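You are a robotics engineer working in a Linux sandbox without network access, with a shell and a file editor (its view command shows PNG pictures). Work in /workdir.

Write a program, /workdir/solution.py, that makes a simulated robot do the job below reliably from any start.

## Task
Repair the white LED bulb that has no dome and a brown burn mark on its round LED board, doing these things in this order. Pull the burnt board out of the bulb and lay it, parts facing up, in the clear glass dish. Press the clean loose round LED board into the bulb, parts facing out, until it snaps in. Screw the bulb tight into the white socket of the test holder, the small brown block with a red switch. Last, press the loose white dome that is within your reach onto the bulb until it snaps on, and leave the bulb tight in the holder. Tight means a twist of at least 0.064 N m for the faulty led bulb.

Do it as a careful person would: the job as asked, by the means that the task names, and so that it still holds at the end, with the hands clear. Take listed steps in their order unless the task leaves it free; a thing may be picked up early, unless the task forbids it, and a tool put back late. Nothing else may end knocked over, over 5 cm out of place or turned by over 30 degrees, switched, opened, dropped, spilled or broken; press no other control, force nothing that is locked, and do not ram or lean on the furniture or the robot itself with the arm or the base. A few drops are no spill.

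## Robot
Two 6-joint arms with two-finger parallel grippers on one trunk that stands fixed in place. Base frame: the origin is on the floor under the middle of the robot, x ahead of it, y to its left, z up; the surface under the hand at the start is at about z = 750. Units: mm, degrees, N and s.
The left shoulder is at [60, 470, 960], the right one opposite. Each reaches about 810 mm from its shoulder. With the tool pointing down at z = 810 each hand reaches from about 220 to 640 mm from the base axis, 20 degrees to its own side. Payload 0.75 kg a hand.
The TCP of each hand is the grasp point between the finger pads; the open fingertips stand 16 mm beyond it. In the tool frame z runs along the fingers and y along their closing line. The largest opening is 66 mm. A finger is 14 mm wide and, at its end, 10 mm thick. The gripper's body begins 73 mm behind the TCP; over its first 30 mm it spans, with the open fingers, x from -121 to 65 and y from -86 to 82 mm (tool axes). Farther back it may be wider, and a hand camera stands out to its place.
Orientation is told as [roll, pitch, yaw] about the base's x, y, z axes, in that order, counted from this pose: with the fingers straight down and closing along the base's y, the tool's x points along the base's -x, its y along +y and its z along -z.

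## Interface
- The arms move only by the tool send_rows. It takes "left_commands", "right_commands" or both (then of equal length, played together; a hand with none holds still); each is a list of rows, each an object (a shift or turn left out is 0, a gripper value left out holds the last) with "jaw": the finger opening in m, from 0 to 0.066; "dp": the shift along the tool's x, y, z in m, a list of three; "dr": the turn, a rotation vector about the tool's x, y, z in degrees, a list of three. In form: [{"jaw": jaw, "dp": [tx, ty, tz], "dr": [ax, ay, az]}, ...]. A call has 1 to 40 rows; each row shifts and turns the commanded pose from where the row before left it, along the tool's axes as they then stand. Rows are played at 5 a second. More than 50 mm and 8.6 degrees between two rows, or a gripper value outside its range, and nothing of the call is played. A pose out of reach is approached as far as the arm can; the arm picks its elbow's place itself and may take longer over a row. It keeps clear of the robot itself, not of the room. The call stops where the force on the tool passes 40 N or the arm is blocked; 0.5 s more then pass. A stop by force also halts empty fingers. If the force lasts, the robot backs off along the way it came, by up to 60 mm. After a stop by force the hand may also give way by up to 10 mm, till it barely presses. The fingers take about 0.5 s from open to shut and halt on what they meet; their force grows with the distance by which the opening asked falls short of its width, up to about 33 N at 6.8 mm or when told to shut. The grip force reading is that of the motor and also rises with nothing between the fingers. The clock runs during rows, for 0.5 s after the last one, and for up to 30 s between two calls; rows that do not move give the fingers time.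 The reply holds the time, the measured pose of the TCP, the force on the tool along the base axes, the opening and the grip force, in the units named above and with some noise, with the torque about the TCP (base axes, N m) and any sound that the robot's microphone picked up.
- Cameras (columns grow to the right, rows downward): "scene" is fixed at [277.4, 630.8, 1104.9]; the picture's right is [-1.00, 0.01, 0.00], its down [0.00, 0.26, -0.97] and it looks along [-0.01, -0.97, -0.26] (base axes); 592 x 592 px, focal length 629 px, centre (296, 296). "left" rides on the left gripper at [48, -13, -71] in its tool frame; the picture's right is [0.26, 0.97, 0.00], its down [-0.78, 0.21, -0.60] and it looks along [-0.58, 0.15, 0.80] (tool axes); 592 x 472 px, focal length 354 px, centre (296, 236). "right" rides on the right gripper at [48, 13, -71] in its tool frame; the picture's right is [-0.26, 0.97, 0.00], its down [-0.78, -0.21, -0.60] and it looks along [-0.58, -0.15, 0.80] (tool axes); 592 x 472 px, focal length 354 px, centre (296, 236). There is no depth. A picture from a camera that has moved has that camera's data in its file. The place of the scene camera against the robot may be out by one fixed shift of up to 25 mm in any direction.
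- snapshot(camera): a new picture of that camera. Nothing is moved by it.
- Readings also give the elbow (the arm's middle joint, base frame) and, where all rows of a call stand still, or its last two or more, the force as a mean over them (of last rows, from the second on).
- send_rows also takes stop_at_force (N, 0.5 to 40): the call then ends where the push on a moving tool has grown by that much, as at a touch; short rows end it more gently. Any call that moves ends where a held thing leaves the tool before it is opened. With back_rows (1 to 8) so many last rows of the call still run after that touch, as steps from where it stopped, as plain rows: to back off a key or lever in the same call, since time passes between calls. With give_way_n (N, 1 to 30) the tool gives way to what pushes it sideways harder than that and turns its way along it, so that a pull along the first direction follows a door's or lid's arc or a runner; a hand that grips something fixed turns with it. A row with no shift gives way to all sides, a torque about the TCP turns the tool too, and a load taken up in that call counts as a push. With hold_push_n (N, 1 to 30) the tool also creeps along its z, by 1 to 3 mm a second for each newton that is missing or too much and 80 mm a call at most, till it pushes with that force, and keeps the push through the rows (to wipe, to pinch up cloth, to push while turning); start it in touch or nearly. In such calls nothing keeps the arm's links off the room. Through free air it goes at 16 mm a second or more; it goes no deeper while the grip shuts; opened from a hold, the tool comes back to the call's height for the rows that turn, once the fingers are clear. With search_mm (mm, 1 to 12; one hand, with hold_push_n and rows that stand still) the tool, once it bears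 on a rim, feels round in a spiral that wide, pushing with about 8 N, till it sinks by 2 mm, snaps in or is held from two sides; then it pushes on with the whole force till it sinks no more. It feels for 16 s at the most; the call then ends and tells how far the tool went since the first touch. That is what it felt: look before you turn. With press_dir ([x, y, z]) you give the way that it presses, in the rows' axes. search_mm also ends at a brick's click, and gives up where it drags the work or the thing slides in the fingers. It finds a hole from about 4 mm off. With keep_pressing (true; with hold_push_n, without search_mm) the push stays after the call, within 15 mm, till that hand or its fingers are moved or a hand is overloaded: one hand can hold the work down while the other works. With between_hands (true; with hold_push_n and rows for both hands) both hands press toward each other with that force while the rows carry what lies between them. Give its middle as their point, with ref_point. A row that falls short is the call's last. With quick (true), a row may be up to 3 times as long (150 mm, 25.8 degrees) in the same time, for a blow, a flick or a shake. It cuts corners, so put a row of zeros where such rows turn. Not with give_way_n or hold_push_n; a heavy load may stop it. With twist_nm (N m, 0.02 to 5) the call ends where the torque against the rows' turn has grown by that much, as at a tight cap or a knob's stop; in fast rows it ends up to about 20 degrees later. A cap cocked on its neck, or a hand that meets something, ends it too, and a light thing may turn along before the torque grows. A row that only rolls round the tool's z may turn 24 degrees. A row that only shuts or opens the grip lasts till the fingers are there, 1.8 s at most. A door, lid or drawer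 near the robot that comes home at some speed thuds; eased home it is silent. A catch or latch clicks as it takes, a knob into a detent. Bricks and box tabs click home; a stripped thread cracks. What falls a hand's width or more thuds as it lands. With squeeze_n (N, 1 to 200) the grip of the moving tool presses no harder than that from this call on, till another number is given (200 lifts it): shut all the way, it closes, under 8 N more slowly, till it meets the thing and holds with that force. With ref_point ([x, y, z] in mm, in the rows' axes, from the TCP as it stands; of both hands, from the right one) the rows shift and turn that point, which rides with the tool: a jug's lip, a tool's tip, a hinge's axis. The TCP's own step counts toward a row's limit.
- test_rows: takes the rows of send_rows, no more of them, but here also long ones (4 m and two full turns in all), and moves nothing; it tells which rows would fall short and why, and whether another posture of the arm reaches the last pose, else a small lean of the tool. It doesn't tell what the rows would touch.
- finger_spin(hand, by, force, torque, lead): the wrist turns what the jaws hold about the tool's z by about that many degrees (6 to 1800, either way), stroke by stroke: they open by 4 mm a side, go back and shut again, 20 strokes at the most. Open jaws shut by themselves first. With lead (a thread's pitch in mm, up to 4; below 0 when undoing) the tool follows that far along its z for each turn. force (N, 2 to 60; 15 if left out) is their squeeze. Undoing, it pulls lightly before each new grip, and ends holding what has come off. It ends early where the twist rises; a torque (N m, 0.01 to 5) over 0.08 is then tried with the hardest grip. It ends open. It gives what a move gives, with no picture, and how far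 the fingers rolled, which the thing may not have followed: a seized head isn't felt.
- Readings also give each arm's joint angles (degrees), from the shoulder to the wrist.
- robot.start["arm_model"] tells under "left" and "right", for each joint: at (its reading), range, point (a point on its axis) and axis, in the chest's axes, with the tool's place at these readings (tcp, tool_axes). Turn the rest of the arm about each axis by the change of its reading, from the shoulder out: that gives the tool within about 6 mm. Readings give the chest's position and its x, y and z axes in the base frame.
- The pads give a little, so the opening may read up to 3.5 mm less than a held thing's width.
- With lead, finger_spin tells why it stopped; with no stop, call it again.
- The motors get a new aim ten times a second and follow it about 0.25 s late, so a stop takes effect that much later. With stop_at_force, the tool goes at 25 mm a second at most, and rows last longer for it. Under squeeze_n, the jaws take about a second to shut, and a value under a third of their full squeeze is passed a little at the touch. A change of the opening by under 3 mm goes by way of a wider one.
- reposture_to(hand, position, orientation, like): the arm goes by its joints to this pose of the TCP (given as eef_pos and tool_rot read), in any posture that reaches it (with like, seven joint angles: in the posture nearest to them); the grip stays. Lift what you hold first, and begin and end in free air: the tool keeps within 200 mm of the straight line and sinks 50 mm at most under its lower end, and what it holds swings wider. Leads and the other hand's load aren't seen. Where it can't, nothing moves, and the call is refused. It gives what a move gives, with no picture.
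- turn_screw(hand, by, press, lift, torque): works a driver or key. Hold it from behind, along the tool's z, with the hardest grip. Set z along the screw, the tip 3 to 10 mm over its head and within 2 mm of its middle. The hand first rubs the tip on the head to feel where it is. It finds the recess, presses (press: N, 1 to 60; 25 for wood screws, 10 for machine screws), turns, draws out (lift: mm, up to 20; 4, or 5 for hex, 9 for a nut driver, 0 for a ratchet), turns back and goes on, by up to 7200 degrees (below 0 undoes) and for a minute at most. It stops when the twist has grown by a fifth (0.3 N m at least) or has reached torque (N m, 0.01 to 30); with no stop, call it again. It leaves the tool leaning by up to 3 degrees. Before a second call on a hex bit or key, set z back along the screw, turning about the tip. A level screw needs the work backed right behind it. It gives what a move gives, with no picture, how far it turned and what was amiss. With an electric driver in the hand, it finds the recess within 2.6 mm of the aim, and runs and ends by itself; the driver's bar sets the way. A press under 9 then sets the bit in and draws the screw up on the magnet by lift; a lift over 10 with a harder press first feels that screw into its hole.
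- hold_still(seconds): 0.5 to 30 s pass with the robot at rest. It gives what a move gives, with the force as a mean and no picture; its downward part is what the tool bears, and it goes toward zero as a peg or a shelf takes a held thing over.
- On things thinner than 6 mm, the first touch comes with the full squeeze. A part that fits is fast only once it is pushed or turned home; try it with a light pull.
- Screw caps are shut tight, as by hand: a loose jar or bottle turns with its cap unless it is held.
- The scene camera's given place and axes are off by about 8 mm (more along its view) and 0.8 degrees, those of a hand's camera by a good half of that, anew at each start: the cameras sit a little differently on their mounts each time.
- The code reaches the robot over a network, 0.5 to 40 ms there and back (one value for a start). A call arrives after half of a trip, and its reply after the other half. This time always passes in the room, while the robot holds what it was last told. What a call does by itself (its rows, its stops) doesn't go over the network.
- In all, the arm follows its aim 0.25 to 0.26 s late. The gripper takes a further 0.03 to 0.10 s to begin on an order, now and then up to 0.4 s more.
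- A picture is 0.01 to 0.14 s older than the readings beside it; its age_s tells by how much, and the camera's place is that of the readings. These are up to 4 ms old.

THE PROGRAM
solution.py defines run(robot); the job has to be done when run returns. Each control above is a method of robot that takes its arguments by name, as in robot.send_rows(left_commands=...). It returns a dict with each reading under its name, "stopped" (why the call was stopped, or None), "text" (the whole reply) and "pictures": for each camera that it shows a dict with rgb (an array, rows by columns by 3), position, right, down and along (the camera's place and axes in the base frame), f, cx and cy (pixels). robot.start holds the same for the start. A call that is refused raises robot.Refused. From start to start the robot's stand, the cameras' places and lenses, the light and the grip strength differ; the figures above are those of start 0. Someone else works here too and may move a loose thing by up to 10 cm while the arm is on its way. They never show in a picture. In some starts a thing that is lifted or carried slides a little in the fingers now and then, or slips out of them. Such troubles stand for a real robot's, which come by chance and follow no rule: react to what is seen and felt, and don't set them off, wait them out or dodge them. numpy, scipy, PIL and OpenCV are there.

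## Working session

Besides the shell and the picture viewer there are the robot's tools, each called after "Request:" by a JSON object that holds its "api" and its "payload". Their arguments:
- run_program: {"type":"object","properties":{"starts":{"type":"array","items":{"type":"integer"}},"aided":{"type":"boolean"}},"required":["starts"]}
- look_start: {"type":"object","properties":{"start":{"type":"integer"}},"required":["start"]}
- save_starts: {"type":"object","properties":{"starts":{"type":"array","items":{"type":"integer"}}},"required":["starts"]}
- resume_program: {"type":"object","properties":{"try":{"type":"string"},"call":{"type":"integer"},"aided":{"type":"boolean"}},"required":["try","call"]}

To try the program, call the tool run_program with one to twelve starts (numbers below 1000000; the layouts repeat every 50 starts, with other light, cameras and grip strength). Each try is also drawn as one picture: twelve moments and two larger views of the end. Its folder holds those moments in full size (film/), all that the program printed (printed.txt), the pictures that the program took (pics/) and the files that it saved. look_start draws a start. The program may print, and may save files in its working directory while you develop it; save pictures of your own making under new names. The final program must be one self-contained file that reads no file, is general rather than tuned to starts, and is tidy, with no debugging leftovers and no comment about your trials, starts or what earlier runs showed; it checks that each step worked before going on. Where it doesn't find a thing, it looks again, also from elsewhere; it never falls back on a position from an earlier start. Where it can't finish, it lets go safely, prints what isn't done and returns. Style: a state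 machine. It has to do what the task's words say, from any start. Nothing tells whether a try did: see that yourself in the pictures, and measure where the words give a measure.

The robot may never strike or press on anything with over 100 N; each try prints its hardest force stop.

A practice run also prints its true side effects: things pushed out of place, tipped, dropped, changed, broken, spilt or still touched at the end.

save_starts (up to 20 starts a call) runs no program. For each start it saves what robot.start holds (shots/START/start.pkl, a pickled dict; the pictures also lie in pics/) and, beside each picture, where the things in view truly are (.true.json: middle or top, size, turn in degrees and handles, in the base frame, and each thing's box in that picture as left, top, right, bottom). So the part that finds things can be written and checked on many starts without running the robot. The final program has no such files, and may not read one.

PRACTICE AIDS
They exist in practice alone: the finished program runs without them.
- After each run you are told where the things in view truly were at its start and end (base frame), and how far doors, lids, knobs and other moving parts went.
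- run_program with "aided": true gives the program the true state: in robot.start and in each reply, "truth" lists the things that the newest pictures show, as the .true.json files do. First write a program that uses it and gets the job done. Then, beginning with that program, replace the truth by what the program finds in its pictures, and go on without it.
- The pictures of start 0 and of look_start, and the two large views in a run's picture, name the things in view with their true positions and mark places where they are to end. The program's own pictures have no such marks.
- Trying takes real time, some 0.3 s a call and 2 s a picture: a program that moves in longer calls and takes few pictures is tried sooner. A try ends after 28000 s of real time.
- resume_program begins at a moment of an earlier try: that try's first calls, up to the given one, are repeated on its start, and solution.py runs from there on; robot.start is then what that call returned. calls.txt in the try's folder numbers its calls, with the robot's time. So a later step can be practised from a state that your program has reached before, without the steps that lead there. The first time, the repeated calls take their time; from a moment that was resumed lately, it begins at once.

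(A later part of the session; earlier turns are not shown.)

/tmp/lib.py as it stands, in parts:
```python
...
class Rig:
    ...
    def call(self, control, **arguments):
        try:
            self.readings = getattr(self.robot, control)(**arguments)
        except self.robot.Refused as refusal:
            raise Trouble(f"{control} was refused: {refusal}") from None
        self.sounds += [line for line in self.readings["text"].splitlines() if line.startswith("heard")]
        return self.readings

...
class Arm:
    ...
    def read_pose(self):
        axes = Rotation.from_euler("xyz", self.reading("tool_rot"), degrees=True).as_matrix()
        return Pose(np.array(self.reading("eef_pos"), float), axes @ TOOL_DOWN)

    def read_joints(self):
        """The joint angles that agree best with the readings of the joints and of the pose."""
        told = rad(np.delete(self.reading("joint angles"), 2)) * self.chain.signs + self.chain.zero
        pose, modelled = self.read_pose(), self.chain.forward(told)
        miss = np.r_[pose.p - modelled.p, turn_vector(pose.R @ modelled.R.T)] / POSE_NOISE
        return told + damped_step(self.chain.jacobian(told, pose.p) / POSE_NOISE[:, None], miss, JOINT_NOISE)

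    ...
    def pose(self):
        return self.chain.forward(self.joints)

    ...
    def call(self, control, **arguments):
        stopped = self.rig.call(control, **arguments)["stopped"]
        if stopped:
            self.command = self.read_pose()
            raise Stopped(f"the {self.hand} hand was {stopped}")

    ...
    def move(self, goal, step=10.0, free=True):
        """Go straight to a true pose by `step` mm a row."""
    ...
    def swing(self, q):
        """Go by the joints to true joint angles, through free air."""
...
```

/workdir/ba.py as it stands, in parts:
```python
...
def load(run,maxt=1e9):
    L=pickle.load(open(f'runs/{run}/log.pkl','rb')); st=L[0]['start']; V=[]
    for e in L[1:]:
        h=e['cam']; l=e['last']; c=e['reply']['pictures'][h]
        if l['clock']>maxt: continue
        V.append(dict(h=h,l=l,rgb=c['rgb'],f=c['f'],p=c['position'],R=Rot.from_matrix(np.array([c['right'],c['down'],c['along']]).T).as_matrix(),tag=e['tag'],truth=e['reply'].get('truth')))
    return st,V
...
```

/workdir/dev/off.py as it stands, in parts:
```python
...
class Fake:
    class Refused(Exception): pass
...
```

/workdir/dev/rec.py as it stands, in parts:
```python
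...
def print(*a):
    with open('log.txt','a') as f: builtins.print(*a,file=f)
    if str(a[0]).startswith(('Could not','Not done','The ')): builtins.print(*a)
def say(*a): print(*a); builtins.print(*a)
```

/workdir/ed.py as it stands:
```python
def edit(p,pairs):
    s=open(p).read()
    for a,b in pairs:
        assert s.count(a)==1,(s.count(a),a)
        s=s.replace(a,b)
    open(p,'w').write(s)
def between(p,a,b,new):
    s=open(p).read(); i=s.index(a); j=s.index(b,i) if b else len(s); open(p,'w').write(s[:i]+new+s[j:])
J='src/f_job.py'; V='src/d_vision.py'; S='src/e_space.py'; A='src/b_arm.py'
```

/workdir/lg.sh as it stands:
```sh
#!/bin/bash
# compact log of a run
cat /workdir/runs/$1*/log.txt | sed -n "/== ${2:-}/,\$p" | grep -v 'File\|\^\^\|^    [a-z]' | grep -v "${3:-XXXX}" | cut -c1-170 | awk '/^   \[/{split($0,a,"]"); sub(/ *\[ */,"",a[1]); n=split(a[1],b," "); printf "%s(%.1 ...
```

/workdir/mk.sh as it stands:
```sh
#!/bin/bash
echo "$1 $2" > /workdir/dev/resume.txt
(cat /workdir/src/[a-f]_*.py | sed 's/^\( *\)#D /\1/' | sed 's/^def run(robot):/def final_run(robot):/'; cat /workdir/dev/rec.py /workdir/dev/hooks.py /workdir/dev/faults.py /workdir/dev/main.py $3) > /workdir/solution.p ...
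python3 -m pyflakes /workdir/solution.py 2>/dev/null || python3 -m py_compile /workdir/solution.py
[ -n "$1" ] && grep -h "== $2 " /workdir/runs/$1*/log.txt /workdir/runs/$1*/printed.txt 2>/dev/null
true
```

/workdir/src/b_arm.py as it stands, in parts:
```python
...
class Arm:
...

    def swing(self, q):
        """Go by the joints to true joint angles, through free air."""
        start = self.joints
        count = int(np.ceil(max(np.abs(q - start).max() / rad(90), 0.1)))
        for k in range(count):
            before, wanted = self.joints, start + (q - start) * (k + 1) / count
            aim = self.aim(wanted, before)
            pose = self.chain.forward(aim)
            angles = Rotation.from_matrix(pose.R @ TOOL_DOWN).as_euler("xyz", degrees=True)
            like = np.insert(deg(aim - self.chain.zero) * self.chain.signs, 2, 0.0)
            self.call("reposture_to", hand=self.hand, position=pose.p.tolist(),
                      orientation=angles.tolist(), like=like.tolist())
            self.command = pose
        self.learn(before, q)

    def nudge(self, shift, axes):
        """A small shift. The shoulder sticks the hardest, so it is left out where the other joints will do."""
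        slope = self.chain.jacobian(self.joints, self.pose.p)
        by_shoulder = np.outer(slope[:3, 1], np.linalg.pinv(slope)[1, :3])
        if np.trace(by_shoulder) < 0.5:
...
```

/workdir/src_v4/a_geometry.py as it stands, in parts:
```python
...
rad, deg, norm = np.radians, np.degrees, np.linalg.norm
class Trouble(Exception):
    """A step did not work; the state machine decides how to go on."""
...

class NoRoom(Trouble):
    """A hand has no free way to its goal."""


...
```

Request:
{"api": "run_program", "payload": {"starts": [1000,1001,1002,1003,1004,1005,2006,2007,2008,2009,2010,2011]}}

```text
start 1000: the program ran to its end; ended at 308 s after 309 calls; force stops 0; side effects: none; picture: runs/067_start1000/film.png
truly, at the start (base frame, mm): faulty led bulb middle [320.0, -50.0, 786.0], turned -90.0 degrees; faulty led board middle [320.0, -50.0, 827.0], turned -90.0 degrees; glass dish middle [320.0, -250.0, 763.0], turned -90.0 degrees; bulb test holder middle [497.0, 119.0, 775.0], turned -90.0 degrees; bulb diffuser middle [310.0, 70.0, 768.0], turned -90.0 degrees; bulb test switch middle [496.0, 86.0, 778.0], turned to -12.0 degrees (shut -12.0, open 12.0); bulb test holder cord middle [491.0, 229.0, 767.0]; hot air wand middle [574.0, 160.0, 780.0], turned 90.0 degrees; new led board middle [300.0, -150.0, 757.0], turned -90.0 degrees; green hook clip middle [489.0, -95.0, 753.0], turned 99.0 degrees; usb lead socket middle [527.0, -76.0, 754.0], turned 95.0 degrees; yellow hook clip middle [501.0, -93.0, 753.0], turned 96.0 degrees; black crocodile clip middle [473.0, -139.0, 754.0], turned 176.0 degrees; red hook clip middle [515.0, -104.0, 753.0], turned 103.0 degrees; red lead plug middle [537.0, -105.0, 754.0],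 turned 104.0 degrees; hot air hose middle [636.0, -91.0, 765.0]
truly, at the end (base frame, mm): faulty led bulb middle [497.0, 150.0, 812.0], turned 160.0 degrees; faulty led board middle [321.0, -249.0, 761.0], turned -87.0 degrees; glass dish middle [320.0, -250.0, 763.0], turned -90.0 degrees; bulb test holder middle [497.0, 119.0, 775.0], turned -90.0 degrees; bulb diffuser middle [497.0, 150.0, 868.0], turned -91.0 degrees; bulb test holder cord middle [491.0, 229.0, 767.0]; red tester clip middle [534.0, -448.0, 755.0], turned -98.0 degrees; black tester clip middle [546.0, -391.0, 755.0], turned -56.0 degrees; driver chip middle [483.0, -570.0, 751.0], turned -50.0 degrees; red probe plug middle [545.0, -476.0, 754.0], turned -98.0 degrees; black probe lead middle [546.0, -481.0, 754.0]; black probe plug middle [574.0, -403.0, 754.0], turned -56.0 degrees; red probe lead middle [505.0, -588.0, 753.0]; black crocodile clip middle [473.0, -139.0, 754.0], turned 176.0 degrees; green hook clip lead middle [571.0, -250.0, 752.0]; yellow hook clip lead middle [575.0, -247.0, 752.0]
truly, parts that move: bulb test switch turns from -12 (shut) to 12 (open) degrees: -12 at the start, -12 to -12 on the way, -12 at the end
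sounds pop snap snap | again:

start 1001: the program ran to its end; ended at 338 s after 343 calls; force stops 0; side effects: none; picture: runs/067_start1001/film.png
truly, at the start (base frame, mm): faulty led bulb middle [420.0, 0.0, 786.0], turned -90.0 degrees; faulty led board middle [420.0, 0.0, 827.0], turned -90.0 degrees; glass dish middle [420.0, -200.0, 763.0], turned -90.0 degrees; bulb test holder middle [597.0, 170.0, 775.0], turned -90.0 degrees; bulb diffuser middle [410.0, 120.0, 768.0], turned -90.0 degrees; bulb test switch middle [596.0, 136.0, 778.0], turned to -12.0 degrees (shut -12.0, open 12.0); bulb test holder cord middle [591.0, 279.0, 767.0]; new led board middle [400.0, -100.0, 757.0], turned -90.0 degrees; bulb test holder plug middle [615.0, 352.0, 781.0], turned 0.0 degrees; hot air wand middle [674.0, 210.0, 780.0], turned 90.0 degrees; green hook clip middle [589.0, -45.0, 753.0], turned 99.0 degrees; usb lead socket middle [627.0, -26.0, 754.0], turned 95.0 degrees; yellow hook clip middle [601.0, -43.0, 753.0], turned 96.0 degrees; black crocodile clip middle [573.0, -89.0, 754.0], turned 176.0 degrees; red hook clip middle [615.0, -54.0, 753.0], turned 103.0 degrees; red lead plug middle [637.0, -55.0, 754.0], turned 104.0 degrees
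truly, at the end (base frame, mm): faulty led bulb middle [597.0, 200.0, 812.0], turned 84.0 degrees; faulty led board middle [422.0, -198.0, 761.0], turned -89.0 degrees; glass dish middle [420.0, -200.0, 763.0], turned -90.0 degrees; bulb test holder middle [597.0, 170.0, 775.0], turned -90.0 degrees; bulb diffuser middle [597.0, 200.0, 868.0], turned -91.0 degrees; bulb test holder plug middle [615.0, 352.0, 781.0], turned 0.0 degrees; bulb test holder cord middle [591.0, 279.0, 767.0]; driver chip middle [583.0, -520.0, 751.0], turned -50.0 degrees; red tester clip middle [634.0, -398.0, 755.0], turned -98.0 degrees; red probe lead middle [605.0, -538.0, 753.0]; black tester clip middle [646.0, -340.0, 755.0], turned -56.0 degrees; red probe plug middle [645.0, -426.0, 754.0], turned -98.0 degrees; black probe lead middle [646.0, -431.0, 754.0]
truly, parts that move: bulb test switch turns from -12 (shut) to 12 (open) degrees: -12 at the start, -12 to -12 on the way, -12 at the end; white cupboard door turns from 0 (shut) to 100 (open) degrees: 0 at the start, 0 to 0 on the way, 0 at the end
sounds pop snap snap | again:

start 1002: the program ran to its end; ended at 322 s after 331 calls; force stops 0; side effects: none; picture: runs/067_start1002/film.png
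truly, at the start (base frame, mm): faulty led bulb middle [320.0, 0.0, 786.0], turned -90.0 degrees; faulty led board middle [320.0, 0.0, 827.0], turned -90.0 degrees; glass dish middle [320.0, -200.0, 763.0], turned -90.0 degrees; bulb test holder middle [497.0, 169.0, 775.0], turned -90.0 degrees; new led board middle [300.0, -100.0, 757.0], turned -90.0 degrees; black crocodile clip middle [473.0, -89.0, 754.0], turned 176.0 degrees; bulb diffuser middle [310.0, 120.0, 768.0], turned -90.0 degrees; green hook clip middle [489.0, -45.0, 753.0], turned 99.0 degrees; yellow hook clip middle [501.0, -43.0, 753.0], turned 96.0 degrees; red hook clip middle [515.0, -54.0, 753.0], turned 103.0 degrees; green hook clip lead middle [571.0, -200.0, 752.0]; yellow hook clip lead middle [575.0, -197.0, 752.0]; red hook clip lead middle [584.0, -200.0, 752.0]; red lead plug middle [537.0, -55.0, 754.0], turned 104.0 degrees; black tester clip middle [546.0, -341.0, 755.0], turned -56.0 degrees; black crocodile clip lead middle [591.0, -183.0, 753.0]
truly, at the end (base frame, mm): faulty led bulb middle [497.0, 200.0, 812.0], turned 171.0 degrees; faulty led board middle [322.0, -200.0, 761.0], turned -88.0 degrees; glass dish middle [320.0, -200.0, 763.0], turned -90.0 degrees; bulb test holder middle [497.0, 169.0, 775.0], turned -90.0 degrees; bulb diffuser middle [497.0, 200.0, 868.0], turned -70.0 degrees; bulb test holder plug middle [515.0, 352.0, 781.0], turned 0.0 degrees; bulb test holder cord middle [491.0, 279.0, 767.0]; driver chip middle [483.0, -520.0, 751.0], turned -50.0 degrees; red tester clip middle [534.0, -398.0, 755.0], turned -98.0 degrees; black tester clip middle [546.0, -341.0, 755.0], turned -56.0 degrees; red probe plug middle [545.0, -426.0, 754.0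], turned -98.0 degrees; black probe lead middle [546.0, -431.0, 754.0]; red probe lead middle [505.0, -538.0, 753.0]; black probe plug middle [574.0, -353.0, 754.0], turned -56.0 degrees; bulb test switch middle [496.0, 136.0, 778.0], turned to -12.0 degrees (shut -12.0, open 12.0); red test probe middle [544.0, -554.0, 755.0], turned 97.0 degrees
truly, parts that move: bulb test switch turns from -12 (shut) to 12 (open) degrees: -12 at the start, -12 to -12 on the way, -12 at the end
sounds pop snap snap | again:

start 1003: the program ran to its end; ended at 334 s after 342 calls; force stops 0; side effects: none; picture: runs/067_start1003/film.png
truly, at the start (base frame, mm): faulty led bulb middle [420.0, 50.0, 786.0], turned -90.0 degrees; faulty led board middle [420.0, 50.0, 827.0], turned -90.0 degrees; glass dish middle [420.0, -150.0, 763.0], turned -90.0 degrees; bulb test holder middle [597.0, 219.0, 775.0], turned -90.0 degrees; bulb diffuser middle [410.0, 170.0, 768.0], turned -90.0 degrees; new led board middle [400.0, -50.0, 757.0], turned -90.0 degrees; bulb test switch middle [596.0, 186.0, 778.0], turned to -12.0 degrees (shut -12.0, open 12.0); bulb test holder cord middle [591.0, 329.0, 767.0]
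truly, at the end (base frame, mm): faulty led bulb middle [597.0, 250.0, 812.0], turned 101.0 degrees; faulty led board middle [424.0, -149.0, 761.0], turned -90.0 degrees; glass dish middle [420.0, -150.0, 763.0], turned -90.0 degrees; bulb test holder middle [597.0, 219.0, 775.0], turned -90.0 degrees; bulb diffuser middle [597.0, 250.0, 868.0], turned -90.0 degrees; bulb test holder cord middle [591.0, 329.0, 767.0]; driver chip middle [583.0, -470.0, 751.0], turned -50.0 degrees; bulb test holder plug middle [615.0, 402.0, 781.0], turned 0.0 degrees; red probe lead middle [605.0, -488.0, 753.0]; red tester clip middle [634.0, -348.0, 755.0], turned -98.0 degrees; tweezers middle [579.0, -578.0, 755.0], turned 76.0 degrees; bulb test switch middle [596.0, 186.0, 778.0], turned to -12.0 degrees (shut -12.0, open 12.0); black probe lead middle [646.0, -381.0, 754.0]; red probe plug middle [645.0, -376.0, 754.0], turned -98.0 degrees; tweezer leaf middle [581.0, -591.0, 754.0], turned to -0.0 degrees (shut 0.0, open 4.0)
truly, parts that move: bulb test switch turns from -12 (shut) to 12 (open) degrees: -12 at the start, -12 to -12 on the way, -12 at the end; white cupboard door turns from 0 (shut) to 100 (open) degrees: 0 at the start, 0 to 0 on the way, 0 at the end; tweezer leaf turns from 0 (shut) to 4 (open) degrees: -0 at the start, -0 to -0 on the way, -0 at the end
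sounds pop snap snap | again:

start 1004: the program ran to its end; ended at 336 s after 340 calls; force stops 0; side effects: none; picture: runs/067_start1004/film.png
truly, at the start (base frame, mm): faulty led bulb middle [370.0, 50.0, 786.0], turned -90.0 degrees; faulty led board middle [370.0, 50.0, 827.0], turned -90.0 degrees; glass dish middle [370.0, -150.0, 763.0], turned -90.0 degrees; bulb test holder middle [547.0, 219.0, 775.0], turned -90.0 degrees; bulb diffuser middle [360.0, 170.0, 768.0], turned -90.0 degrees; new led board middle [350.0, -50.0, 757.0], turned -90.0 degrees; bulb test switch middle [546.0, 186.0, 778.0], turned to -12.0 degrees (shut -12.0, open 12.0); bulb test holder cord middle [541.0, 329.0, 767.0]; bulb test holder plug middle [565.0, 402.0, 781.0], turned 0.0 degrees; hot air wand middle [624.0, 260.0, 780.0], turned 90.0 degrees; black crocodile clip middle [523.0, -39.0, 754.0], turned 176.0 degrees; green hook clip middle [539.0, 5.0, 753.0], turned 99.0 degrees; yellow hook clip middle [551.0, 7.0, 753.0], turned 96.0 degrees; red hook clip middle [565.0, -4.0, 753.0], turned 103.0 degrees; usb lead socket middle [577.0, 24.0, 754.0], turned 95.0 degrees; red lead plug middle [587.0, -5.0, 754.0], turned 104.0 degrees
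truly, at the end (base frame, mm): faulty led bulb middle [547.0, 250.0, 812.0], turned 84.0 degrees; faulty led board middle [372.0, -149.0, 761.0], turned -91.0 degrees; glass dish middle [370.0, -150.0, 763.0], turned -90.0 degrees; bulb test holder middle [547.0, 219.0, 775.0], turned -90.0 degrees; bulb diffuser middle [547.0, 250.0, 868.0], turned -90.0 degrees; bulb test holder cord middle [541.0, 329.0, 767.0]; bulb test holder plug middle [565.0, 402.0, 781.0], turned 0.0 degrees; driver chip middle [533.0, -470.0, 751.0], turned -50.0 degrees; red probe lead middle [555.0, -488.0, 753.0]; red tester clip middle [584.0, -348.0, 755.0], turned -98.0 degrees; bulb test switch middle [546.0, 186.0, 778.0], turned to -12.0 degrees (shut -12.0, open 12.0); black probe lead middle [596.0, -381.0, 754.0]; red probe plug middle [595.0, -376.0, 754.0], turned -98.0 degrees; tweezers middle [529.0, -578.0, 755.0], turned 76.0 degrees; tweezer leaf middle [531.0, -591.0, 754.0], turned to -0.0 degrees (shut 0.0, open 4.0); black tester clip middle [596.0, -291.0, 755.0], turned -56.0 degrees
truly, parts that move: bulb test switch turns from -12 (shut) to 12 (open) degrees: -12 at the start, -12 to -12 on the way, -12 at the end; white cupboard door turns from 0 (shut) to 100 (open) degrees: 0 at the start, 0 to 0 on the way, 0 at the end; tweezer leaf turns from 0 (shut) to 4 (open) degrees: -0 at the start, -0 to -0 on the way, -0 at the end
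sounds pop snap snap | again:

start 1005: the program ran to its end; ended at 326 s after 333 calls; force stops 0; side effects: none; picture: runs/067_start1005/film.png
truly, at the start (base frame, mm): faulty led bulb middle [370.0, 0.0, 786.0], turned -90.0 degrees; faulty led board middle [370.0, 0.0, 827.0], turned -90.0 degrees; glass dish middle [370.0, -200.0, 763.0], turned -90.0 degrees; bulb test holder middle [547.0, 170.0, 775.0], turned -90.0 degrees; bulb diffuser middle [360.0, 120.0, 768.0], turned -90.0 degrees; new led board middle [350.0, -100.0, 757.0], turned -90.0 degrees; black crocodile clip middle [523.0, -89.0, 754.0], turned 176.0 degrees; bulb test switch middle [546.0, 136.0, 778.0], turned to -12.0 degrees (shut -12.0, open 12.0); green hook clip middle [539.0, -45.0, 753.0], turned 99.0 degrees; yellow hook clip middle [551.0, -43.0, 753.0], turned 96.0 degrees; red hook clip middle [565.0, -54.0, 753.0], turned 103.0 degrees; green hook clip lead middle [621.0, -200.0, 752.0]; bulb test holder cord middle [541.0, 279.0, 767.0]; yellow hook clip lead middle [625.0, -197.0, 752.0]; red lead plug middle [587.0, -55.0, 754.0], turned 104.0 degrees; black tester clip middle [596.0, -340.0, 755.0], turned -56.0 degrees
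truly, at the end (base frame, mm): faulty led bulb middle [547.0, 200.0, 812.0], turned 115.0 degrees; faulty led board middle [373.0, -198.0, 761.0], turned -82.0 degrees; glass dish middle [370.0, -200.0, 763.0], turned -90.0 degrees; bulb test holder middle [547.0, 170.0, 775.0], turned -90.0 degrees; bulb diffuser middle [547.0, 200.0, 868.0], turned -90.0 degrees; bulb test holder plug middle [565.0, 352.0, 781.0], turned 0.0 degrees; bulb test holder cord middle [541.0, 279.0, 767.0]; driver chip middle [533.0, -520.0, 751.0], turned -50.0 degrees; red tester clip middle [584.0, -398.0, 755.0], turned -98.0 degrees; red probe lead middle [555.0, -538.0, 753.0]; black tester clip middle [596.0, -340.0, 755.0], turned -56.0 degrees; red probe plug middle [595.0, -426.0, 754.0], turned -98.0 degrees; black probe lead middle [596.0, -431.0, 754.0]; bulb test switch middle [546.0, 136.0, 778.0], turned to -12.0 degrees (shut -12.0, open 12.0); black probe plug middle [624.0, -352.0, 754.0], turned -56.0 degrees; tweezers middle [529.0, -628.0, 755.0], turned 76.0 degrees
truly, parts that move: bulb test switch turns from -12 (shut) to 12 (open) degrees: -12 at the start, -12 to -12 on the way, -12 at the end; white cupboard door turns from 0 (shut) to 100 (open) degrees: 0 at the start, 0 to 0 on the way, 0 at the end
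sounds pop snap snap | again:

start 2006: the program ran to its end; ended at 320 s after 321 calls; force stops 0; side effects: none; picture: runs/067_start2006/film.png
truly, at the start (base frame, mm): faulty led bulb middle [320.0, -50.0, 786.0], turned -90.0 degrees; faulty led board middle [320.0, -50.0, 827.0], turned -90.0 degrees; glass dish middle [320.0, -250.0, 763.0], turned -90.0 degrees; bulb test holder middle [497.0, 119.0, 775.0], turned -90.0 degrees; bulb diffuser middle [310.0, 70.0, 768.0], turned -90.0 degrees; bulb test switch middle [496.0, 86.0, 778.0], turned to -12.0 degrees (shut -12.0, open 12.0); bulb test holder cord middle [491.0, 229.0, 767.0]; hot air wand middle [574.0, 160.0, 780.0], turned 90.0 degrees; new led board middle [300.0, -150.0, 757.0], turned -90.0 degrees; green hook clip middle [489.0, -95.0, 753.0], turned 99.0 degrees; yellow hook clip middle [501.0, -93.0, 753.0], turned 96.0 degrees; bulb test holder plug middle [515.0, 302.0, 781.0], turned 0.0 degrees; black crocodile clip middle [473.0, -139.0, 754.0], turned 176.0 degrees; red hook clip middle [515.0, -104.0, 753.0], turned 103.0 degrees; red lead plug middle [537.0, -105.0, 754.0], turned 104.0 degrees; green hook clip lead middle [571.0, -250.0, 752.0]
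truly, at the end (base frame, mm): faulty led bulb middle [497.0, 150.0, 812.0], turned 160.0 degrees; faulty led board middle [322.0, -249.0, 761.0], turned -89.0 degrees; glass dish middle [320.0, -250.0, 763.0], turned -90.0 degrees; bulb test holder middle [497.0, 119.0, 775.0], turned -90.0 degrees; bulb test holder plug middle [515.0, 302.0, 781.0], turned 0.0 degrees; bulb diffuser middle [497.0, 150.0, 868.0], turned -71.0 degrees; bulb test holder cord middle [491.0, 229.0, 767.0]; red tester clip middle [534.0, -448.0, 755.0], turned -98.0 degrees; black tester clip middle [546.0, -391.0, 755.0], turned -56.0 degrees; driver chip middle [483.0, -570.0, 751.0], turned -50.0 degrees; red probe plug middle [545.0, -476.0, 754.0], turned -98.0 degrees; black probe lead middle [546.0, -481.0, 754.0]; black probe plug middle [574.0, -403.0, 754.0], turned -56.0 degrees; red probe lead middle [505.0, -588.0, 753.0]; green hook clip lead middle [571.0, -250.0, 752.0]; yellow hook clip lead middle [575.0, -247.0, 752.0]
truly, parts that move: bulb test switch turns from -12 (shut) to 12 (open) degrees: -12 at the start, -12 to -12 on the way, -12 at the end
sounds pop snap snap | again:

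start 2007: the program ran to its end; ended at 324 s after 323 calls; force stops 0; side effects: none; picture: runs/067_start2007/film.png
truly, at the start (base frame, mm): faulty led bulb middle [420.0, 0.0, 786.0], turned -90.0 degrees; faulty led board middle [420.0, 0.0, 827.0], turned -90.0 degrees; glass dish middle [420.0, -200.0, 763.0], turned -90.0 degrees; bulb test holder middle [597.0, 169.0, 775.0], turned -90.0 degrees; bulb diffuser middle [410.0, 120.0, 768.0], turned -90.0 degrees; bulb test switch middle [596.0, 136.0, 778.0], turned to -12.0 degrees (shut -12.0, open 12.0); bulb test holder cord middle [591.0, 279.0, 767.0]; new led board middle [400.0, -100.0, 757.0], turned -90.0 degrees; bulb test holder plug middle [615.0, 352.0, 781.0], turned 0.0 degrees; hot air wand middle [674.0, 210.0, 780.0], turned 90.0 degrees; green hook clip middle [589.0, -45.0, 753.0], turned 99.0 degrees; usb lead socket middle [627.0, -26.0, 754.0], turned 95.0 degrees; black crocodile clip middle [573.0, -89.0, 754.0], turned 176.0 degrees; yellow hook clip middle [601.0, -43.0, 753.0], turned 96.0 degrees; red hook clip middle [615.0, -54.0, 753.0], turned 103.0 degrees; red lead plug middle [637.0, -55.0, 754.0], turned 104.0 degrees
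truly, at the end (base frame, mm): faulty led bulb middle [597.0, 200.0, 812.0], turned 114.0 degrees; faulty led board middle [423.0, -198.0, 761.0], turned -87.0 degrees; glass dish middle [420.0, -200.0, 763.0], turned -90.0 degrees; bulb test holder middle [597.0, 169.0, 775.0], turned -90.0 degrees; bulb diffuser middle [597.0, 200.0, 868.0], turned -90.0 degrees; bulb test holder plug middle [615.0, 352.0, 781.0], turned 0.0 degrees; bulb test holder cord middle [591.0, 279.0, 767.0]; driver chip middle [583.0, -520.0, 751.0], turned -50.0 degrees; red tester clip middle [634.0, -398.0, 755.0], turned -98.0 degrees; red probe lead middle [605.0, -538.0, 753.0]; black tester clip middle [646.0, -341.0, 755.0], turned -56.0 degrees; red probe plug middle [645.0, -426.0, 754.0], turned -98.0 degrees; black probe lead middle [646.0, -431.0, 754.0]
truly, parts that move: bulb test switch turns from -12 (shut) to 12 (open) degrees: -12 at the start, -12 to -12 on the way, -12 at the end; white cupboard door turns from 0 (shut) to 100 (open) degrees: 0 at the start, 0 to 0 on the way, 0 at the end
sounds pop snap snap | again:

start 2008: the program ran to its end; ended at 333 s after 336 calls; force stops 0; side effects: none; picture: runs/067_start2008/film.png
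truly, at the start (base frame, mm): faulty led bulb middle [320.0, 0.0, 786.0], turned -90.0 degrees; faulty led board middle [320.0, 0.0, 827.0], turned -90.0 degrees; glass dish middle [320.0, -200.0, 763.0], turned -90.0 degrees; bulb test holder middle [497.0, 170.0, 775.0], turned -90.0 degrees; bulb diffuser middle [310.0, 120.0, 768.0], turned -90.0 degrees; bulb test switch middle [496.0, 136.0, 778.0], turned to -12.0 degrees (shut -12.0, open 12.0); bulb test holder cord middle [491.0, 279.0, 767.0]; hot air wand middle [574.0, 210.0, 780.0], turned 90.0 degrees; new led board middle [300.0, -100.0, 757.0], turned -90.0 degrees; green hook clip middle [489.0, -45.0, 753.0], turned 99.0 degrees; usb lead socket middle [527.0, -26.0, 754.0], turned 95.0 degrees; bulb test holder plug middle [515.0, 352.0, 781.0], turned 0.0 degrees; yellow hook clip middle [501.0, -43.0, 753.0], turned 96.0 degrees; black crocodile clip middle [473.0, -89.0, 754.0], turned 176.0 degrees; red hook clip middle [515.0, -54.0, 753.0], turned 103.0 degrees; red lead plug middle [537.0, -55.0, 754.0], turned 104.0 degrees
truly, at the end (base frame, mm): faulty led bulb middle [497.0, 200.0, 812.0], turned 105.0 degrees; faulty led board middle [322.0, -198.0, 761.0], turned -87.0 degrees; glass dish middle [320.0, -200.0, 763.0], turned -90.0 degrees; bulb test holder middle [497.0, 170.0, 775.0], turned -90.0 degrees; bulb diffuser middle [497.0, 200.0, 868.0], turned -90.0 degrees; bulb test holder cord middle [491.0, 279.0, 767.0]; driver chip middle [483.0, -520.0, 751.0], turned -50.0 degrees; red tester clip middle [534.0, -398.0, 755.0], turned -98.0 degrees; black tester clip middle [546.0, -340.0, 755.0], turned -56.0 degrees; red probe plug middle [545.0, -426.0, 754.0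], turned -98.0 degrees; black probe lead middle [546.0, -431.0, 754.0]; red probe lead middle [505.0, -538.0, 753.0]; black probe plug middle [574.0, -352.0, 754.0], turned -56.0 degrees; bulb test switch middle [496.0, 136.0, 778.0], turned to -12.0 degrees (shut -12.0, open 12.0); red test probe middle [544.0, -554.0, 755.0], turned 97.0 degrees; hot air wand middle [574.0, 210.0, 780.0], turned 90.0 degrees
truly, parts that move: bulb test switch turns from -12 (shut) to 12 (open) degrees: -12 at the start, -12 to -12 on the way, -12 at the end; white cupboard door turns from 0 (shut) to 100 (open) degrees: 0 at the start, 0 to 0 on the way, 0 at the end
Could not take hold of the bulb: reposture_to was refused: it found no way there; nothing moved.
sounds pop snap snap | again: HOLD_BULBx2

start 2009: the program ran to its end; ended at 325 s after 339 calls; force stops 0; side effects: none; picture: runs/067_start2009/film.png
truly, at the start (base frame, mm): faulty led bulb middle [420.0, 50.0, 786.0], turned -90.0 degrees; faulty led board middle [420.0, 50.0, 827.0], turned -90.0 degrees; glass dish middle [420.0, -150.0, 763.0], turned -90.0 degrees; bulb test holder middle [597.0, 220.0, 775.0], turned -90.0 degrees; bulb diffuser middle [410.0, 170.0, 768.0], turned -90.0 degrees; new led board middle [400.0, -50.0, 757.0], turned -90.0 degrees; bulb test switch middle [596.0, 186.0, 778.0], turned to -12.0 degrees (shut -12.0, open 12.0); bulb test holder cord middle [591.0, 329.0, 767.0]; black crocodile clip middle [573.0, -39.0, 754.0], turned 176.0 degrees; bulb test holder plug middle [615.0, 402.0, 781.0], turned 0.0 degrees; hot air wand middle [674.0, 260.0, 780.0], turned 90.0 degrees; green hook clip middle [589.0, 5.0, 753.0], turned 99.0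 degrees; yellow hook clip middle [601.0, 7.0, 753.0], turned 96.0 degrees; red hook clip middle [615.0, -4.0, 753.0], turned 103.0 degrees; usb lead socket middle [627.0, 24.0, 754.0], turned 95.0 degrees; red lead plug middle [637.0, -5.0, 754.0], turned 104.0 degrees
truly, at the end (base frame, mm): faulty led bulb middle [597.0, 250.0, 812.0], turned 94.0 degrees; faulty led board middle [421.0, -149.0, 761.0], turned -89.0 degrees; glass dish middle [420.0, -150.0, 763.0], turned -90.0 degrees; bulb test holder middle [597.0, 220.0, 775.0], turned -90.0 degrees; bulb diffuser middle [597.0, 250.0, 868.0], turned -90.0 degrees; bulb test holder cord middle [591.0, 329.0, 767.0]; bulb test holder plug middle [615.0, 402.0, 781.0], turned 0.0 degrees; driver chip middle [583.0, -470.0, 751.0], turned -50.0 degrees; red probe lead middle [605.0, -488.0, 753.0]; bulb test switch middle [596.0, 186.0, 778.0], turned to -12.0 degrees (shut -12.0, open 12.0); red tester clip middle [634.0, -348.0, 755.0], turned -98.0 degrees; tweezers middle [579.0, -578.0, 755.0], turned 76.0 degrees; tweezer leaf middle [581.0, -591.0, 754.0], turned to -0.0 degrees (shut 0.0, open 4.0); black probe lead middle [646.0, -381.0, 754.0]; red probe plug middle [645.0, -376.0, 754.0], turned -98.0 degrees
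truly, parts that move: bulb test switch turns from -12 (shut) to 12 (open) degrees: -12 at the start, -12 to -12 on the way, -12 at the end; white cupboard door turns from 0 (shut) to 100 (open) degrees: 0 at the start, 0 to 0 on the way, 0 at the end; tweezer leaf turns from 0 (shut) to 4 (open) degrees: -0 at the start, -0 to -0 on the way, -0 at the end
sounds pop snap snap | again:

start 2010: the program ran to its end; ended at 343 s after 341 calls; force stops 0; side effects: none; picture: runs/067_start2010/film.png
truly, at the start (base frame, mm): faulty led bulb middle [370.0, 50.0, 786.0], turned -90.0 degrees; faulty led board middle [370.0, 50.0, 827.0], turned -90.0 degrees; glass dish middle [370.0, -150.0, 763.0], turned -90.0 degrees; bulb test holder middle [547.0, 219.0, 775.0], turned -90.0 degrees; new led board middle [350.0, -50.0, 757.0], turned -90.0 degrees; black crocodile clip middle [523.0, -39.0, 754.0], turned 176.0 degrees; bulb diffuser middle [360.0, 170.0, 768.0], turned -90.0 degrees; green hook clip middle [539.0, 5.0, 753.0], turned 99.0 degrees; yellow hook clip middle [551.0, 7.0, 753.0], turned 96.0 degrees; red hook clip middle [565.0, -4.0, 753.0], turned 103.0 degrees; green hook clip lead middle [621.0, -150.0, 752.0]; yellow hook clip lead middle [625.0, -147.0, 752.0]; red lead plug middle [587.0, -5.0, 754.0], turned 104.0 degrees; red hook clip lead middle [634.0, -150.0, 752.0]; usb lead socket middle [577.0, 24.0, 754.0], turned 95.0 degrees; black crocodile clip lead middle [641.0, -133.0, 753.0]
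truly, at the end (base frame, mm): faulty led bulb middle [547.0, 250.0, 812.0], turned 112.0 degrees; faulty led board middle [371.0, -148.0, 761.0], turned -87.0 degrees; glass dish middle [370.0, -150.0, 763.0], turned -90.0 degrees; bulb test holder middle [547.0, 219.0, 775.0], turned -90.0 degrees; bulb diffuser middle [547.0, 250.0, 868.0], turned -90.0 degrees; bulb test holder cord middle [541.0, 329.0, 767.0]; bulb test holder plug middle [565.0, 402.0, 781.0], turned 0.0 degrees; driver chip middle [533.0, -470.0, 751.0], turned -50.0 degrees; red probe lead middle [555.0, -488.0, 753.0]; bulb test switch middle [546.0, 186.0, 778.0], turned to -12.0 degrees (shut -12.0, open 12.0); red tester clip middle [584.0, -348.0, 755.0], turned -98.0 degrees; black probe lead middle [596.0, -381.0, 754.0]; red probe plug middle [595.0, -376.0, 754.0], turned -98.0 degrees; tweezers middle [529.0, -578.0, 755.0], turned 76.0 degrees; tweezer leaf middle [531.0, -591.0, 754.0], turned to -0.0 degrees (shut 0.0, open 4.0); black tester clip middle [596.0, -291.0, 755.0], turned -56.0 degrees
truly, parts that move: bulb test switch turns from -12 (shut) to 12 (open) degrees: -12 at the start, -12 to -12 on the way, -12 at the end; white cupboard door turns from 0 (shut) to 100 (open) degrees: 0 at the start, 0 to 0 on the way, 0 at the end; tweezer leaf turns from 0 (shut) to 4 (open) degrees: -0 at the start, -0 to -0 on the way, -0 at the end
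sounds pop snap snap | again:

start 2011: the program ran to its end; ended at 326 s after 332 calls; force stops 0; side effects: none; picture: runs/067_start2011/film.png
truly, at the start (base frame, mm): faulty led bulb middle [370.0, 0.0, 786.0], turned -90.0 degrees; faulty led board middle [370.0, 0.0, 827.0], turned -90.0 degrees; glass dish middle [370.0, -200.0, 763.0], turned -90.0 degrees; bulb test holder middle [547.0, 169.0, 775.0], turned -90.0 degrees; bulb diffuser middle [360.0, 120.0, 768.0], turned -90.0 degrees; bulb test switch middle [546.0, 136.0, 778.0], turned to -12.0 degrees (shut -12.0, open 12.0); new led board middle [350.0, -100.0, 757.0], turned -90.0 degrees; bulb test holder cord middle [541.0, 279.0, 767.0]; hot air wand middle [624.0, 210.0, 780.0], turned 90.0 degrees; black crocodile clip middle [523.0, -89.0, 754.0], turned 176.0 degrees; green hook clip middle [539.0, -45.0, 753.0], turned 99.0 degrees; usb lead socket middle [577.0, -26.0, 754.0], turned 95.0 degrees; yellow hook clip middle [551.0, -43.0, 753.0], turned 96.0 degrees; red hook clip middle [565.0, -54.0, 753.0], turned 103.0 degrees; red lead plug middle [587.0, -55.0, 754.0], turned 104.0 degrees; green hook clip lead middle [621.0, -200.0, 752.0]
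truly, at the end (base frame, mm): faulty led bulb middle [547.0, 200.0, 812.0], turned 125.0 degrees; faulty led board middle [374.0, -198.0, 761.0], turned -88.0 degrees; glass dish middle [370.0, -200.0, 763.0], turned -90.0 degrees; bulb test holder middle [547.0, 169.0, 775.0], turned -90.0 degrees; bulb diffuser middle [547.0, 200.0, 868.0], turned -91.0 degrees; bulb test holder plug middle [565.0, 352.0, 781.0], turned 0.0 degrees; bulb test holder cord middle [541.0, 279.0, 767.0]; driver chip middle [533.0, -520.0, 751.0], turned -50.0 degrees; red tester clip middle [584.0, -398.0, 755.0], turned -98.0 degrees; red probe lead middle [555.0, -538.0, 753.0]; black tester clip middle [596.0, -341.0, 755.0], turned -56.0 degrees; red probe plug middle [595.0, -426.0, 754.0], turned -98.0 degrees; black probe lead middle [596.0, -431.0, 754.0]; bulb test switch middle [546.0, 136.0, 778.0], turned to -12.0 degrees (shut -12.0, open 12.0); black probe plug middle [624.0, -353.0, 754.0], turned -56.0 degrees; tweezers middle [529.0, -628.0, 755.0], turned 76.0 degrees
truly, parts that move: bulb test switch turns from -12 (shut) to 12 (open) degrees: -12 at the start, -12 to -12 on the way, -12 at the end
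sounds pop snap snap | again:
```

```bash
cd /workdir && ./lg.sh 067_start2008 FIND_SOCKET | head -16; grep -n -i 'refus' runs/067_start2008/calls.txt runs/*/printed.txt runs/0[3-6]*/log.txt | cut -c1-220 | head; sed -n 68,84p runs/067_start2008/calls.txt | cut -c1-250; python3 - <<'E'
import pickle,numpy as np
np.set_printoptions(precision=1,suppress=True,linewidth=200)
for m in pickle.load(open('/workdir/runs/067_start2008/moves.pkl','rb')):
    if 68<=m[0]<=86: print(m[0],m[1],m[2],m[3],np.degrees(m[4]),np.degrees(m[5]),np.degrees(m[6]))
E
```

```text
== FIND_SOCKET call 65 t=53.1
  choose left [493.7 201.9 855.1] side 120 lean 0>-180 gap 10 term 4 pose 1 q [-32.  49.  62.   0.  69.  28.]
== HOLD_BULB call 70 t=72.1
  choose right [327.  -23.7 880.4] side -70 lean 26>-70 gap 64 term 7 pose 1 q [ 51.  41.  75.  28.  53. -74.]
  choose left [319.8   5.8 791.8] side 60 lean 66>60 gap 13 term 8 pose 1 q [-41.  62.  77.  98. -65. -45.]
Could not take hold of the bulb: reposture_to was refused: it found no way there; nothing moved.
== RECOVER call 77 t=79.1
== HOLD_BULB2 call 83 t=87.2
  choose right [326.8 -25.  881.4] side -70 lean 26>-70 gap 64 term 7 pose 1 q [ 51.  41.  76.  28.  53. -74.]
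  choose left [319.8   5.8 791.8] side 60 lean 66>60 gap 13 term 8 pose 1 q [-41.  62.  77.  98. -65. -45.]
  descend left 2 [ 0.9 -0.1  1.3] elbow 80 bias [  3.  -8.   3. -55. -21.  19.]
  descend left 1 [-0.4  0.6 -0.8] elbow 77 bias [-11.  -7.  21. -39.   3.  11.]
  bulb [316.3  -1.3 825.2] [ 0.3 -1. ] sup 0.85 free [ 0. -0.  0.] [ 0.3 -0.9] before [-0.1 -0.1] 
== PULL_BOARD call 106 t=108.0
  bulb [316.3  -1.4 825.3] [ 0.4 -0.9] sup 0.88 free [ 0.  -0.1  0. ] [ 0.4 -0.8] before [ 0.3 -1. ] 
  choose right [326.6 -27.4 881.2] side -71 lean 27>-71 gap 22 term 2 pose 1 q [ 50.  40.  77.  29.  52. -74.]
runs/004_start0/printed.txt:1:['Refused', '__class__', '__delattr__', '__dict__', '__dir__', '__doc__', '__eq__', '__firstlineno__', '__format__', '__ge__', '__getattr__', '__getattribute__', '__getstate__', '__gt__', '_
runs/008_start1/printed.txt:18:    raise Trouble(f"{control} was refused: {refusal}") from None
runs/008_start1/printed.txt:19:<run_path>.Trouble: send_rows was refused: 0.06609999999999999 is not a number from 0 to 0.066
runs/008_start3/printed.txt:18:    raise Trouble(f"{control} was refused: {refusal}") from None
runs/008_start3/printed.txt:19:<run_path>.Trouble: send_rows was refused: 0.06609999999999999 is not a number from 0 to 0.066
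runs/008_start5/printed.txt:18:    raise Trouble(f"{control} was refused: {refusal}") from None
runs/008_start5/printed.txt:19:<run_path>.Trouble: send_rows was refused: 0.06620000000000001 is not a number from 0 to 0.066
runs/015_start0/printed.txt:16:reposture_to was refused: it found no way there; nothing moved
runs/027_start5/printed.txt:16:TROUBLE reposture_to was refused: it found no way there; nothing moved call 161
runs/027_start5/printed.txt:26:    raise Trouble(f"{control} was refused: {refusal}") from None
68 70.2 s send_rows
69 70.2 s snapshot
70 72.1 s reposture_to
71 73.5 s reposture_to
72 74.8 s reposture_to
73 75.6 s send_rows
74 75.6 s snapshot
75 77.0 s reposture_to
76 79.1 s reposture_to
77 79.9 s send_rows
78 81.6 s send_rows
79 82.9 s reposture_to
80 84.3 s reposture_to
81 85.0 s send_rows
82 87.2 s reposture_to
83 88.6 s reposture_to
84 89.9 s reposture_to
68 left send_rows 1 [-31.3  46.2  60.7  -1.6  71.8  28. ] [-31.3  46.   59.7  -1.7  71.6  28.1] [-31.3  46.3  60.6  -1.6  71.8  28.1]
70 left reposture_to 0 [-31.3  46.3  60.6  -1.6  71.8  28.1] [-21.7 -12.  112.4  -1.8  76.7 -22.7] [-22.1 -10.7 112.1  -1.6  76.5 -22.6]
71 right reposture_to 0 [ 22.  -11.4 112.7  -0.3  78.   22.6] [ 35.7  14.9  93.1  15.5  65.6 -28. ] [ 35.5  14.7  94.2  15.4  65.7 -27.9]
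72 right reposture_to 0 [ 35.5  14.7  94.2  15.4  65.7 -27.9] [ 49.6  40.9  74.3  31.   53.2 -78.1] [ 49.5  41.2  74.9  30.2  53.7 -77.3]
73 right send_rows 1 [ 49.5  41.2  74.9  30.2  53.7 -77.3] [ 49.6  40.9  74.3  31.   53.2 -78.1] [ 49.5  41.3  74.8  30.3  53.6 -77.4]
75 left reposture_to 0 [-22.  -10.8 112.3  -1.6  76.6 -22.6] [-21.8 -22.  112.3  -1.7  76.6 -22.5] [-21.7 -20.7 112.2  -1.8  76.8 -22.3]
76 left reposture_to 0 [-21.7 -20.7 112.2  -1.8  76.8 -22.3] [-28.4  15.6  96.2  49.8   2.8 -34.4] [-28.3  15.8  97.   49.4   3.5 -33.9]
77 left reposture_to 0 [-28.3  15.8  97.   49.4   3.5 -33.9] [-35.1  51.8  80.6 101.3 -70.9 -46.3] [-28.3  15.8  97.   49.4   3.5 -33.9]
78 right send_rows 1 [ 49.5  41.3  74.7  30.3  53.6 -77.4] [ 49.6  40.9  74.3  31.   53.2 -78.1] [ 49.5  41.3  74.7  30.3  53.5 -77.4]
79 right send_rows 6 [ 49.5  41.3  74.7  30.3  53.5 -77.4] [ 47.3  34.3  73.8  29.5  58.8 -77.2] [ 47.5  36.8  74.5  29.3  58.6 -77.1]
80 right reposture_to 0 [ 47.5  36.8  74.5  29.3  58.6 -77.1] [ 34.1  11.   93.3  16.3  68.5 -29.5] [ 34.4  13.   93.1  16.2  68.3 -29.7]
81 right reposture_to 0 [ 34.4  13.   93.1  16.2  68.3 -29.7] [ 20.9 -12.3 112.1   3.   78.2  18.3] [ 21.3 -10.9 111.9   2.9  78.   18.3]
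82 left send_rows 1 [-28.3  15.9  96.7  44.2   3.2 -28.7] [-28.4  15.6  96.2  49.8   2.8 -34.4] [-28.3  15.9  96.7  44.2   3.2 -28.7]
83 left reposture_to 0 [-28.3  15.9  96.7  44.2   3.2 -28.7] [-21.6 -12.2 113.1  -2.   76.7 -22.4] [-21.7 -11.1 113.1  -1.8  76.2 -22.3]
84 right reposture_to 0 [ 21.  -11.1 112.2   2.9  78.   18.3] [ 35.2  14.6  93.3  17.3  65.3 -30. ] [ 35.2  14.5  94.3  16.7  65.5 -29.4]
85 right reposture_to 0 [ 35.2  14.5  94.3  16.7  65.5 -29.4] [ 49.5  40.3  74.9  31.2  52.8 -78. ] [ 49.4  40.5  75.6  30.6  53.3 -77.4]
86 right send_rows 1 [ 49.4  40.5  75.6  30.6  53.3 -77.4] [ 49.5  40.3  74.9  31.2  52.8 -78. ] [ 49.4  40.6  75.5  30.6  53.3 -77.5]
```

```bash
cd /workdir && cat > /tmp/e.py <<'E'
from ed import *
edit('src/a_geometry.py',[
('''class NoRoom(Trouble):''','''class Refused(Trouble):
    """The robot would not begin a move."""


class NoRoom(Trouble):'''),
])
edit(A,[
('raise Trouble(f"{control} was refused','raise Refused(f"{control} was refused'),
('''    def swing(self, q):
        """Go by the joints to true joint angles, through free air."""
        start = self.joints
        count = int(np.ceil(max(np.abs(q - start).max() / rad(90), 0.1)))
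''','''    def swing(self, q, stride=90):
        """Go by the joints to true joint angles through free air; in shorter strides if one is refused."""
        start = self.joints
        count = int(np.ceil(max(np.abs(q - start).max() / rad(stride), 0.1)))
'''),
('''            self.call("reposture_to", hand=self.hand, position=pose.p.tolist(),
                      orientation=angles.tolist(), like=like.tolist())
''','''            try:
                self.call("reposture_to", hand=self.hand, position=pose.p.tolist(),
                          orientation=angles.tolist(), like=like.tolist())
            except Refused:
                if stride < 20:
                    raise
                #D say('refused, stride', stride)
                return self.swing(q, stride / 2)
'''),
])
E
python3 /tmp/e.py; cat > dev/x1.py <<'E'
def experiment(job, robot):
    left = job.left
    for a in (job.left,job.right): a.command=a.read_pose()
    q=rad([-35.1,51.8,80.6,101.3,-70.9,-46.3])
    left.aim=lambda q,b: q-left.offsets
    left.swing(q+left.offsets); say(deg(left.read_joints()))
E
./mk.sh 067_start2008 HOLD_BULB dev/x1.py
```

```text
== HOLD_BULB call 70 t=72.1
```

Request:
{"api": "resume_program", "payload": {"try": "067_start2008", "call": 76}}

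```text
start 2008: the program crashed; ended at 82 s after 7 calls; force stops 0; side effects: none; picture: runs/068_start2008/film.png
truly, at the start (base frame, mm): faulty led bulb middle [320.0, 0.0, 786.0], turned -90.0 degrees; faulty led board middle [320.0, 0.0, 827.0], turned -90.0 degrees; glass dish middle [320.0, -200.0, 763.0], turned -90.0 degrees; bulb test holder middle [497.0, 170.0, 775.0], turned -90.0 degrees; bulb diffuser middle [310.0, 120.0, 768.0], turned -90.0 degrees; bulb test switch middle [496.0, 136.0, 778.0], turned to -12.0 degrees (shut -12.0, open 12.0); bulb test holder cord middle [491.0, 279.0, 767.0]; hot air wand middle [574.0, 210.0, 780.0], turned 90.0 degrees; new led board middle [300.0, -100.0, 757.0], turned -90.0 degrees; green hook clip middle [489.0, -45.0, 753.0], turned 99.0 degrees; usb lead socket middle [527.0, -26.0, 754.0], turned 95.0 degrees; bulb test holder plug middle [515.0, 352.0, 781.0], turned 0.0 degrees; yellow hook clip middle [501.0, -43.0, 753.0], turned 96.0 degrees; black crocodile clip middle [473.0, -89.0, 754.0], turned 176.0 degrees; red hook clip middle [515.0, -54.0, 753.0], turned 103.0 degrees; red lead plug middle [537.0, -55.0, 754.0], turned 104.0 degrees
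truly, at the end (base frame, mm): faulty led bulb middle [320.0, 0.0, 786.0], turned -90.0 degrees; faulty led board middle [320.0, 0.0, 827.0], turned -90.0 degrees; glass dish middle [320.0, -200.0, 763.0], turned -90.0 degrees; bulb test holder middle [497.0, 170.0, 775.0], turned -90.0 degrees; new led board middle [300.0, -100.0, 757.0], turned -90.0 degrees; bulb diffuser middle [310.0, 120.0, 768.0], turned -90.0 degrees; bulb test switch middle [496.0, 136.0, 778.0], turned to -12.0 degrees (shut -12.0, open 12.0); green hook clip middle [489.0, -45.0, 753.0], turned 99.0 degrees; yellow hook clip middle [501.0, -43.0, 753.0], turned 96.0 degrees; usb lead socket middle [527.0, -26.0, 754.0], turned 95.0 degrees; black crocodile clip middle [473.0, -89.0, 754.0], turned 176.0 degrees; red hook clip middle [515.0, -54.0, 753.0], turned 103.0 degrees; red lead plug middle [537.0, -55.0, 754.0], turned 104.0 degrees; hot air wand middle [574.0, 210.0, 780.0], turned 90.0 degrees; hot air hose middle [636.0, -41.0, 765.0]; bulb test holder cord middle [491.0, 279.0, 767.0]
truly, parts that move: bulb test switch turns from -12 (shut) to 12 (open) degrees: -12 at the start, -12 to -12 on the way, -12 at the end; tweezer leaf turns from 0 (shut) to 4 (open) degrees: -0 at the start, -0 to -0 on the way, -0 at the end
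refused, stride 90
refused, stride 45.0
refused, stride 22.5
sounds | again:
Traceback (most recent call last):
  File "solution.py", line 1940, in run
    if experiment: return experiment(job,robot)
                          ~~~~~~~~~~^^^^^^^^^^^
  File "solution.py", line 1958, in experiment
    left.swing(q+left.offsets); say(deg(left.read_joints()))
    ~~~~~~~~~~^^^^^^^^^^^^^^^^
  File "solution.py", line 385, in swing
    return self.swing(q, stride / 2)
           ~~~~~~~~~~^^^^^^^^^^^^^^^
  File "solution.py", line 385, in swing
    return self.swing(q, stride / 2)
           ~~~~~~~~~~^^^^^^^^^^^^^^^
  File "solution.py", line 385, in swing
    return self.swing(q, stride / 2)
           ~~~~~~~~~~^^^^^^^^^^^^^^^
  File "solution.py", line 379, in swing
    self.call("reposture_to", hand=self.hand, position=pose.p.tolist(),
    ~~~~~~~~~^^^^^^^^^^^^^^^^^^^^^^^^^^^^^^^^^^^^^^^^^^^^^^^^^^^^^^^^^^
  File "solution.py", line 1868, in _call
    try: _ac(s,control,**k)
         ~~~^^^^^^^^^^^^^^^
  File "solution.py", line 332, in call
    stopped = self.rig.call(control, **arguments)["stopped"]
              ~~~~~~~~~~~~~^^^^^^^^^^^^^^^^^^^^^^
  File "solution.py", line 231, in call
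    raise Refused(f"{control} was refused: {refusal}") from None
<run_path>.Refused: reposture_to was refused: it found no way there; nothing moved
```

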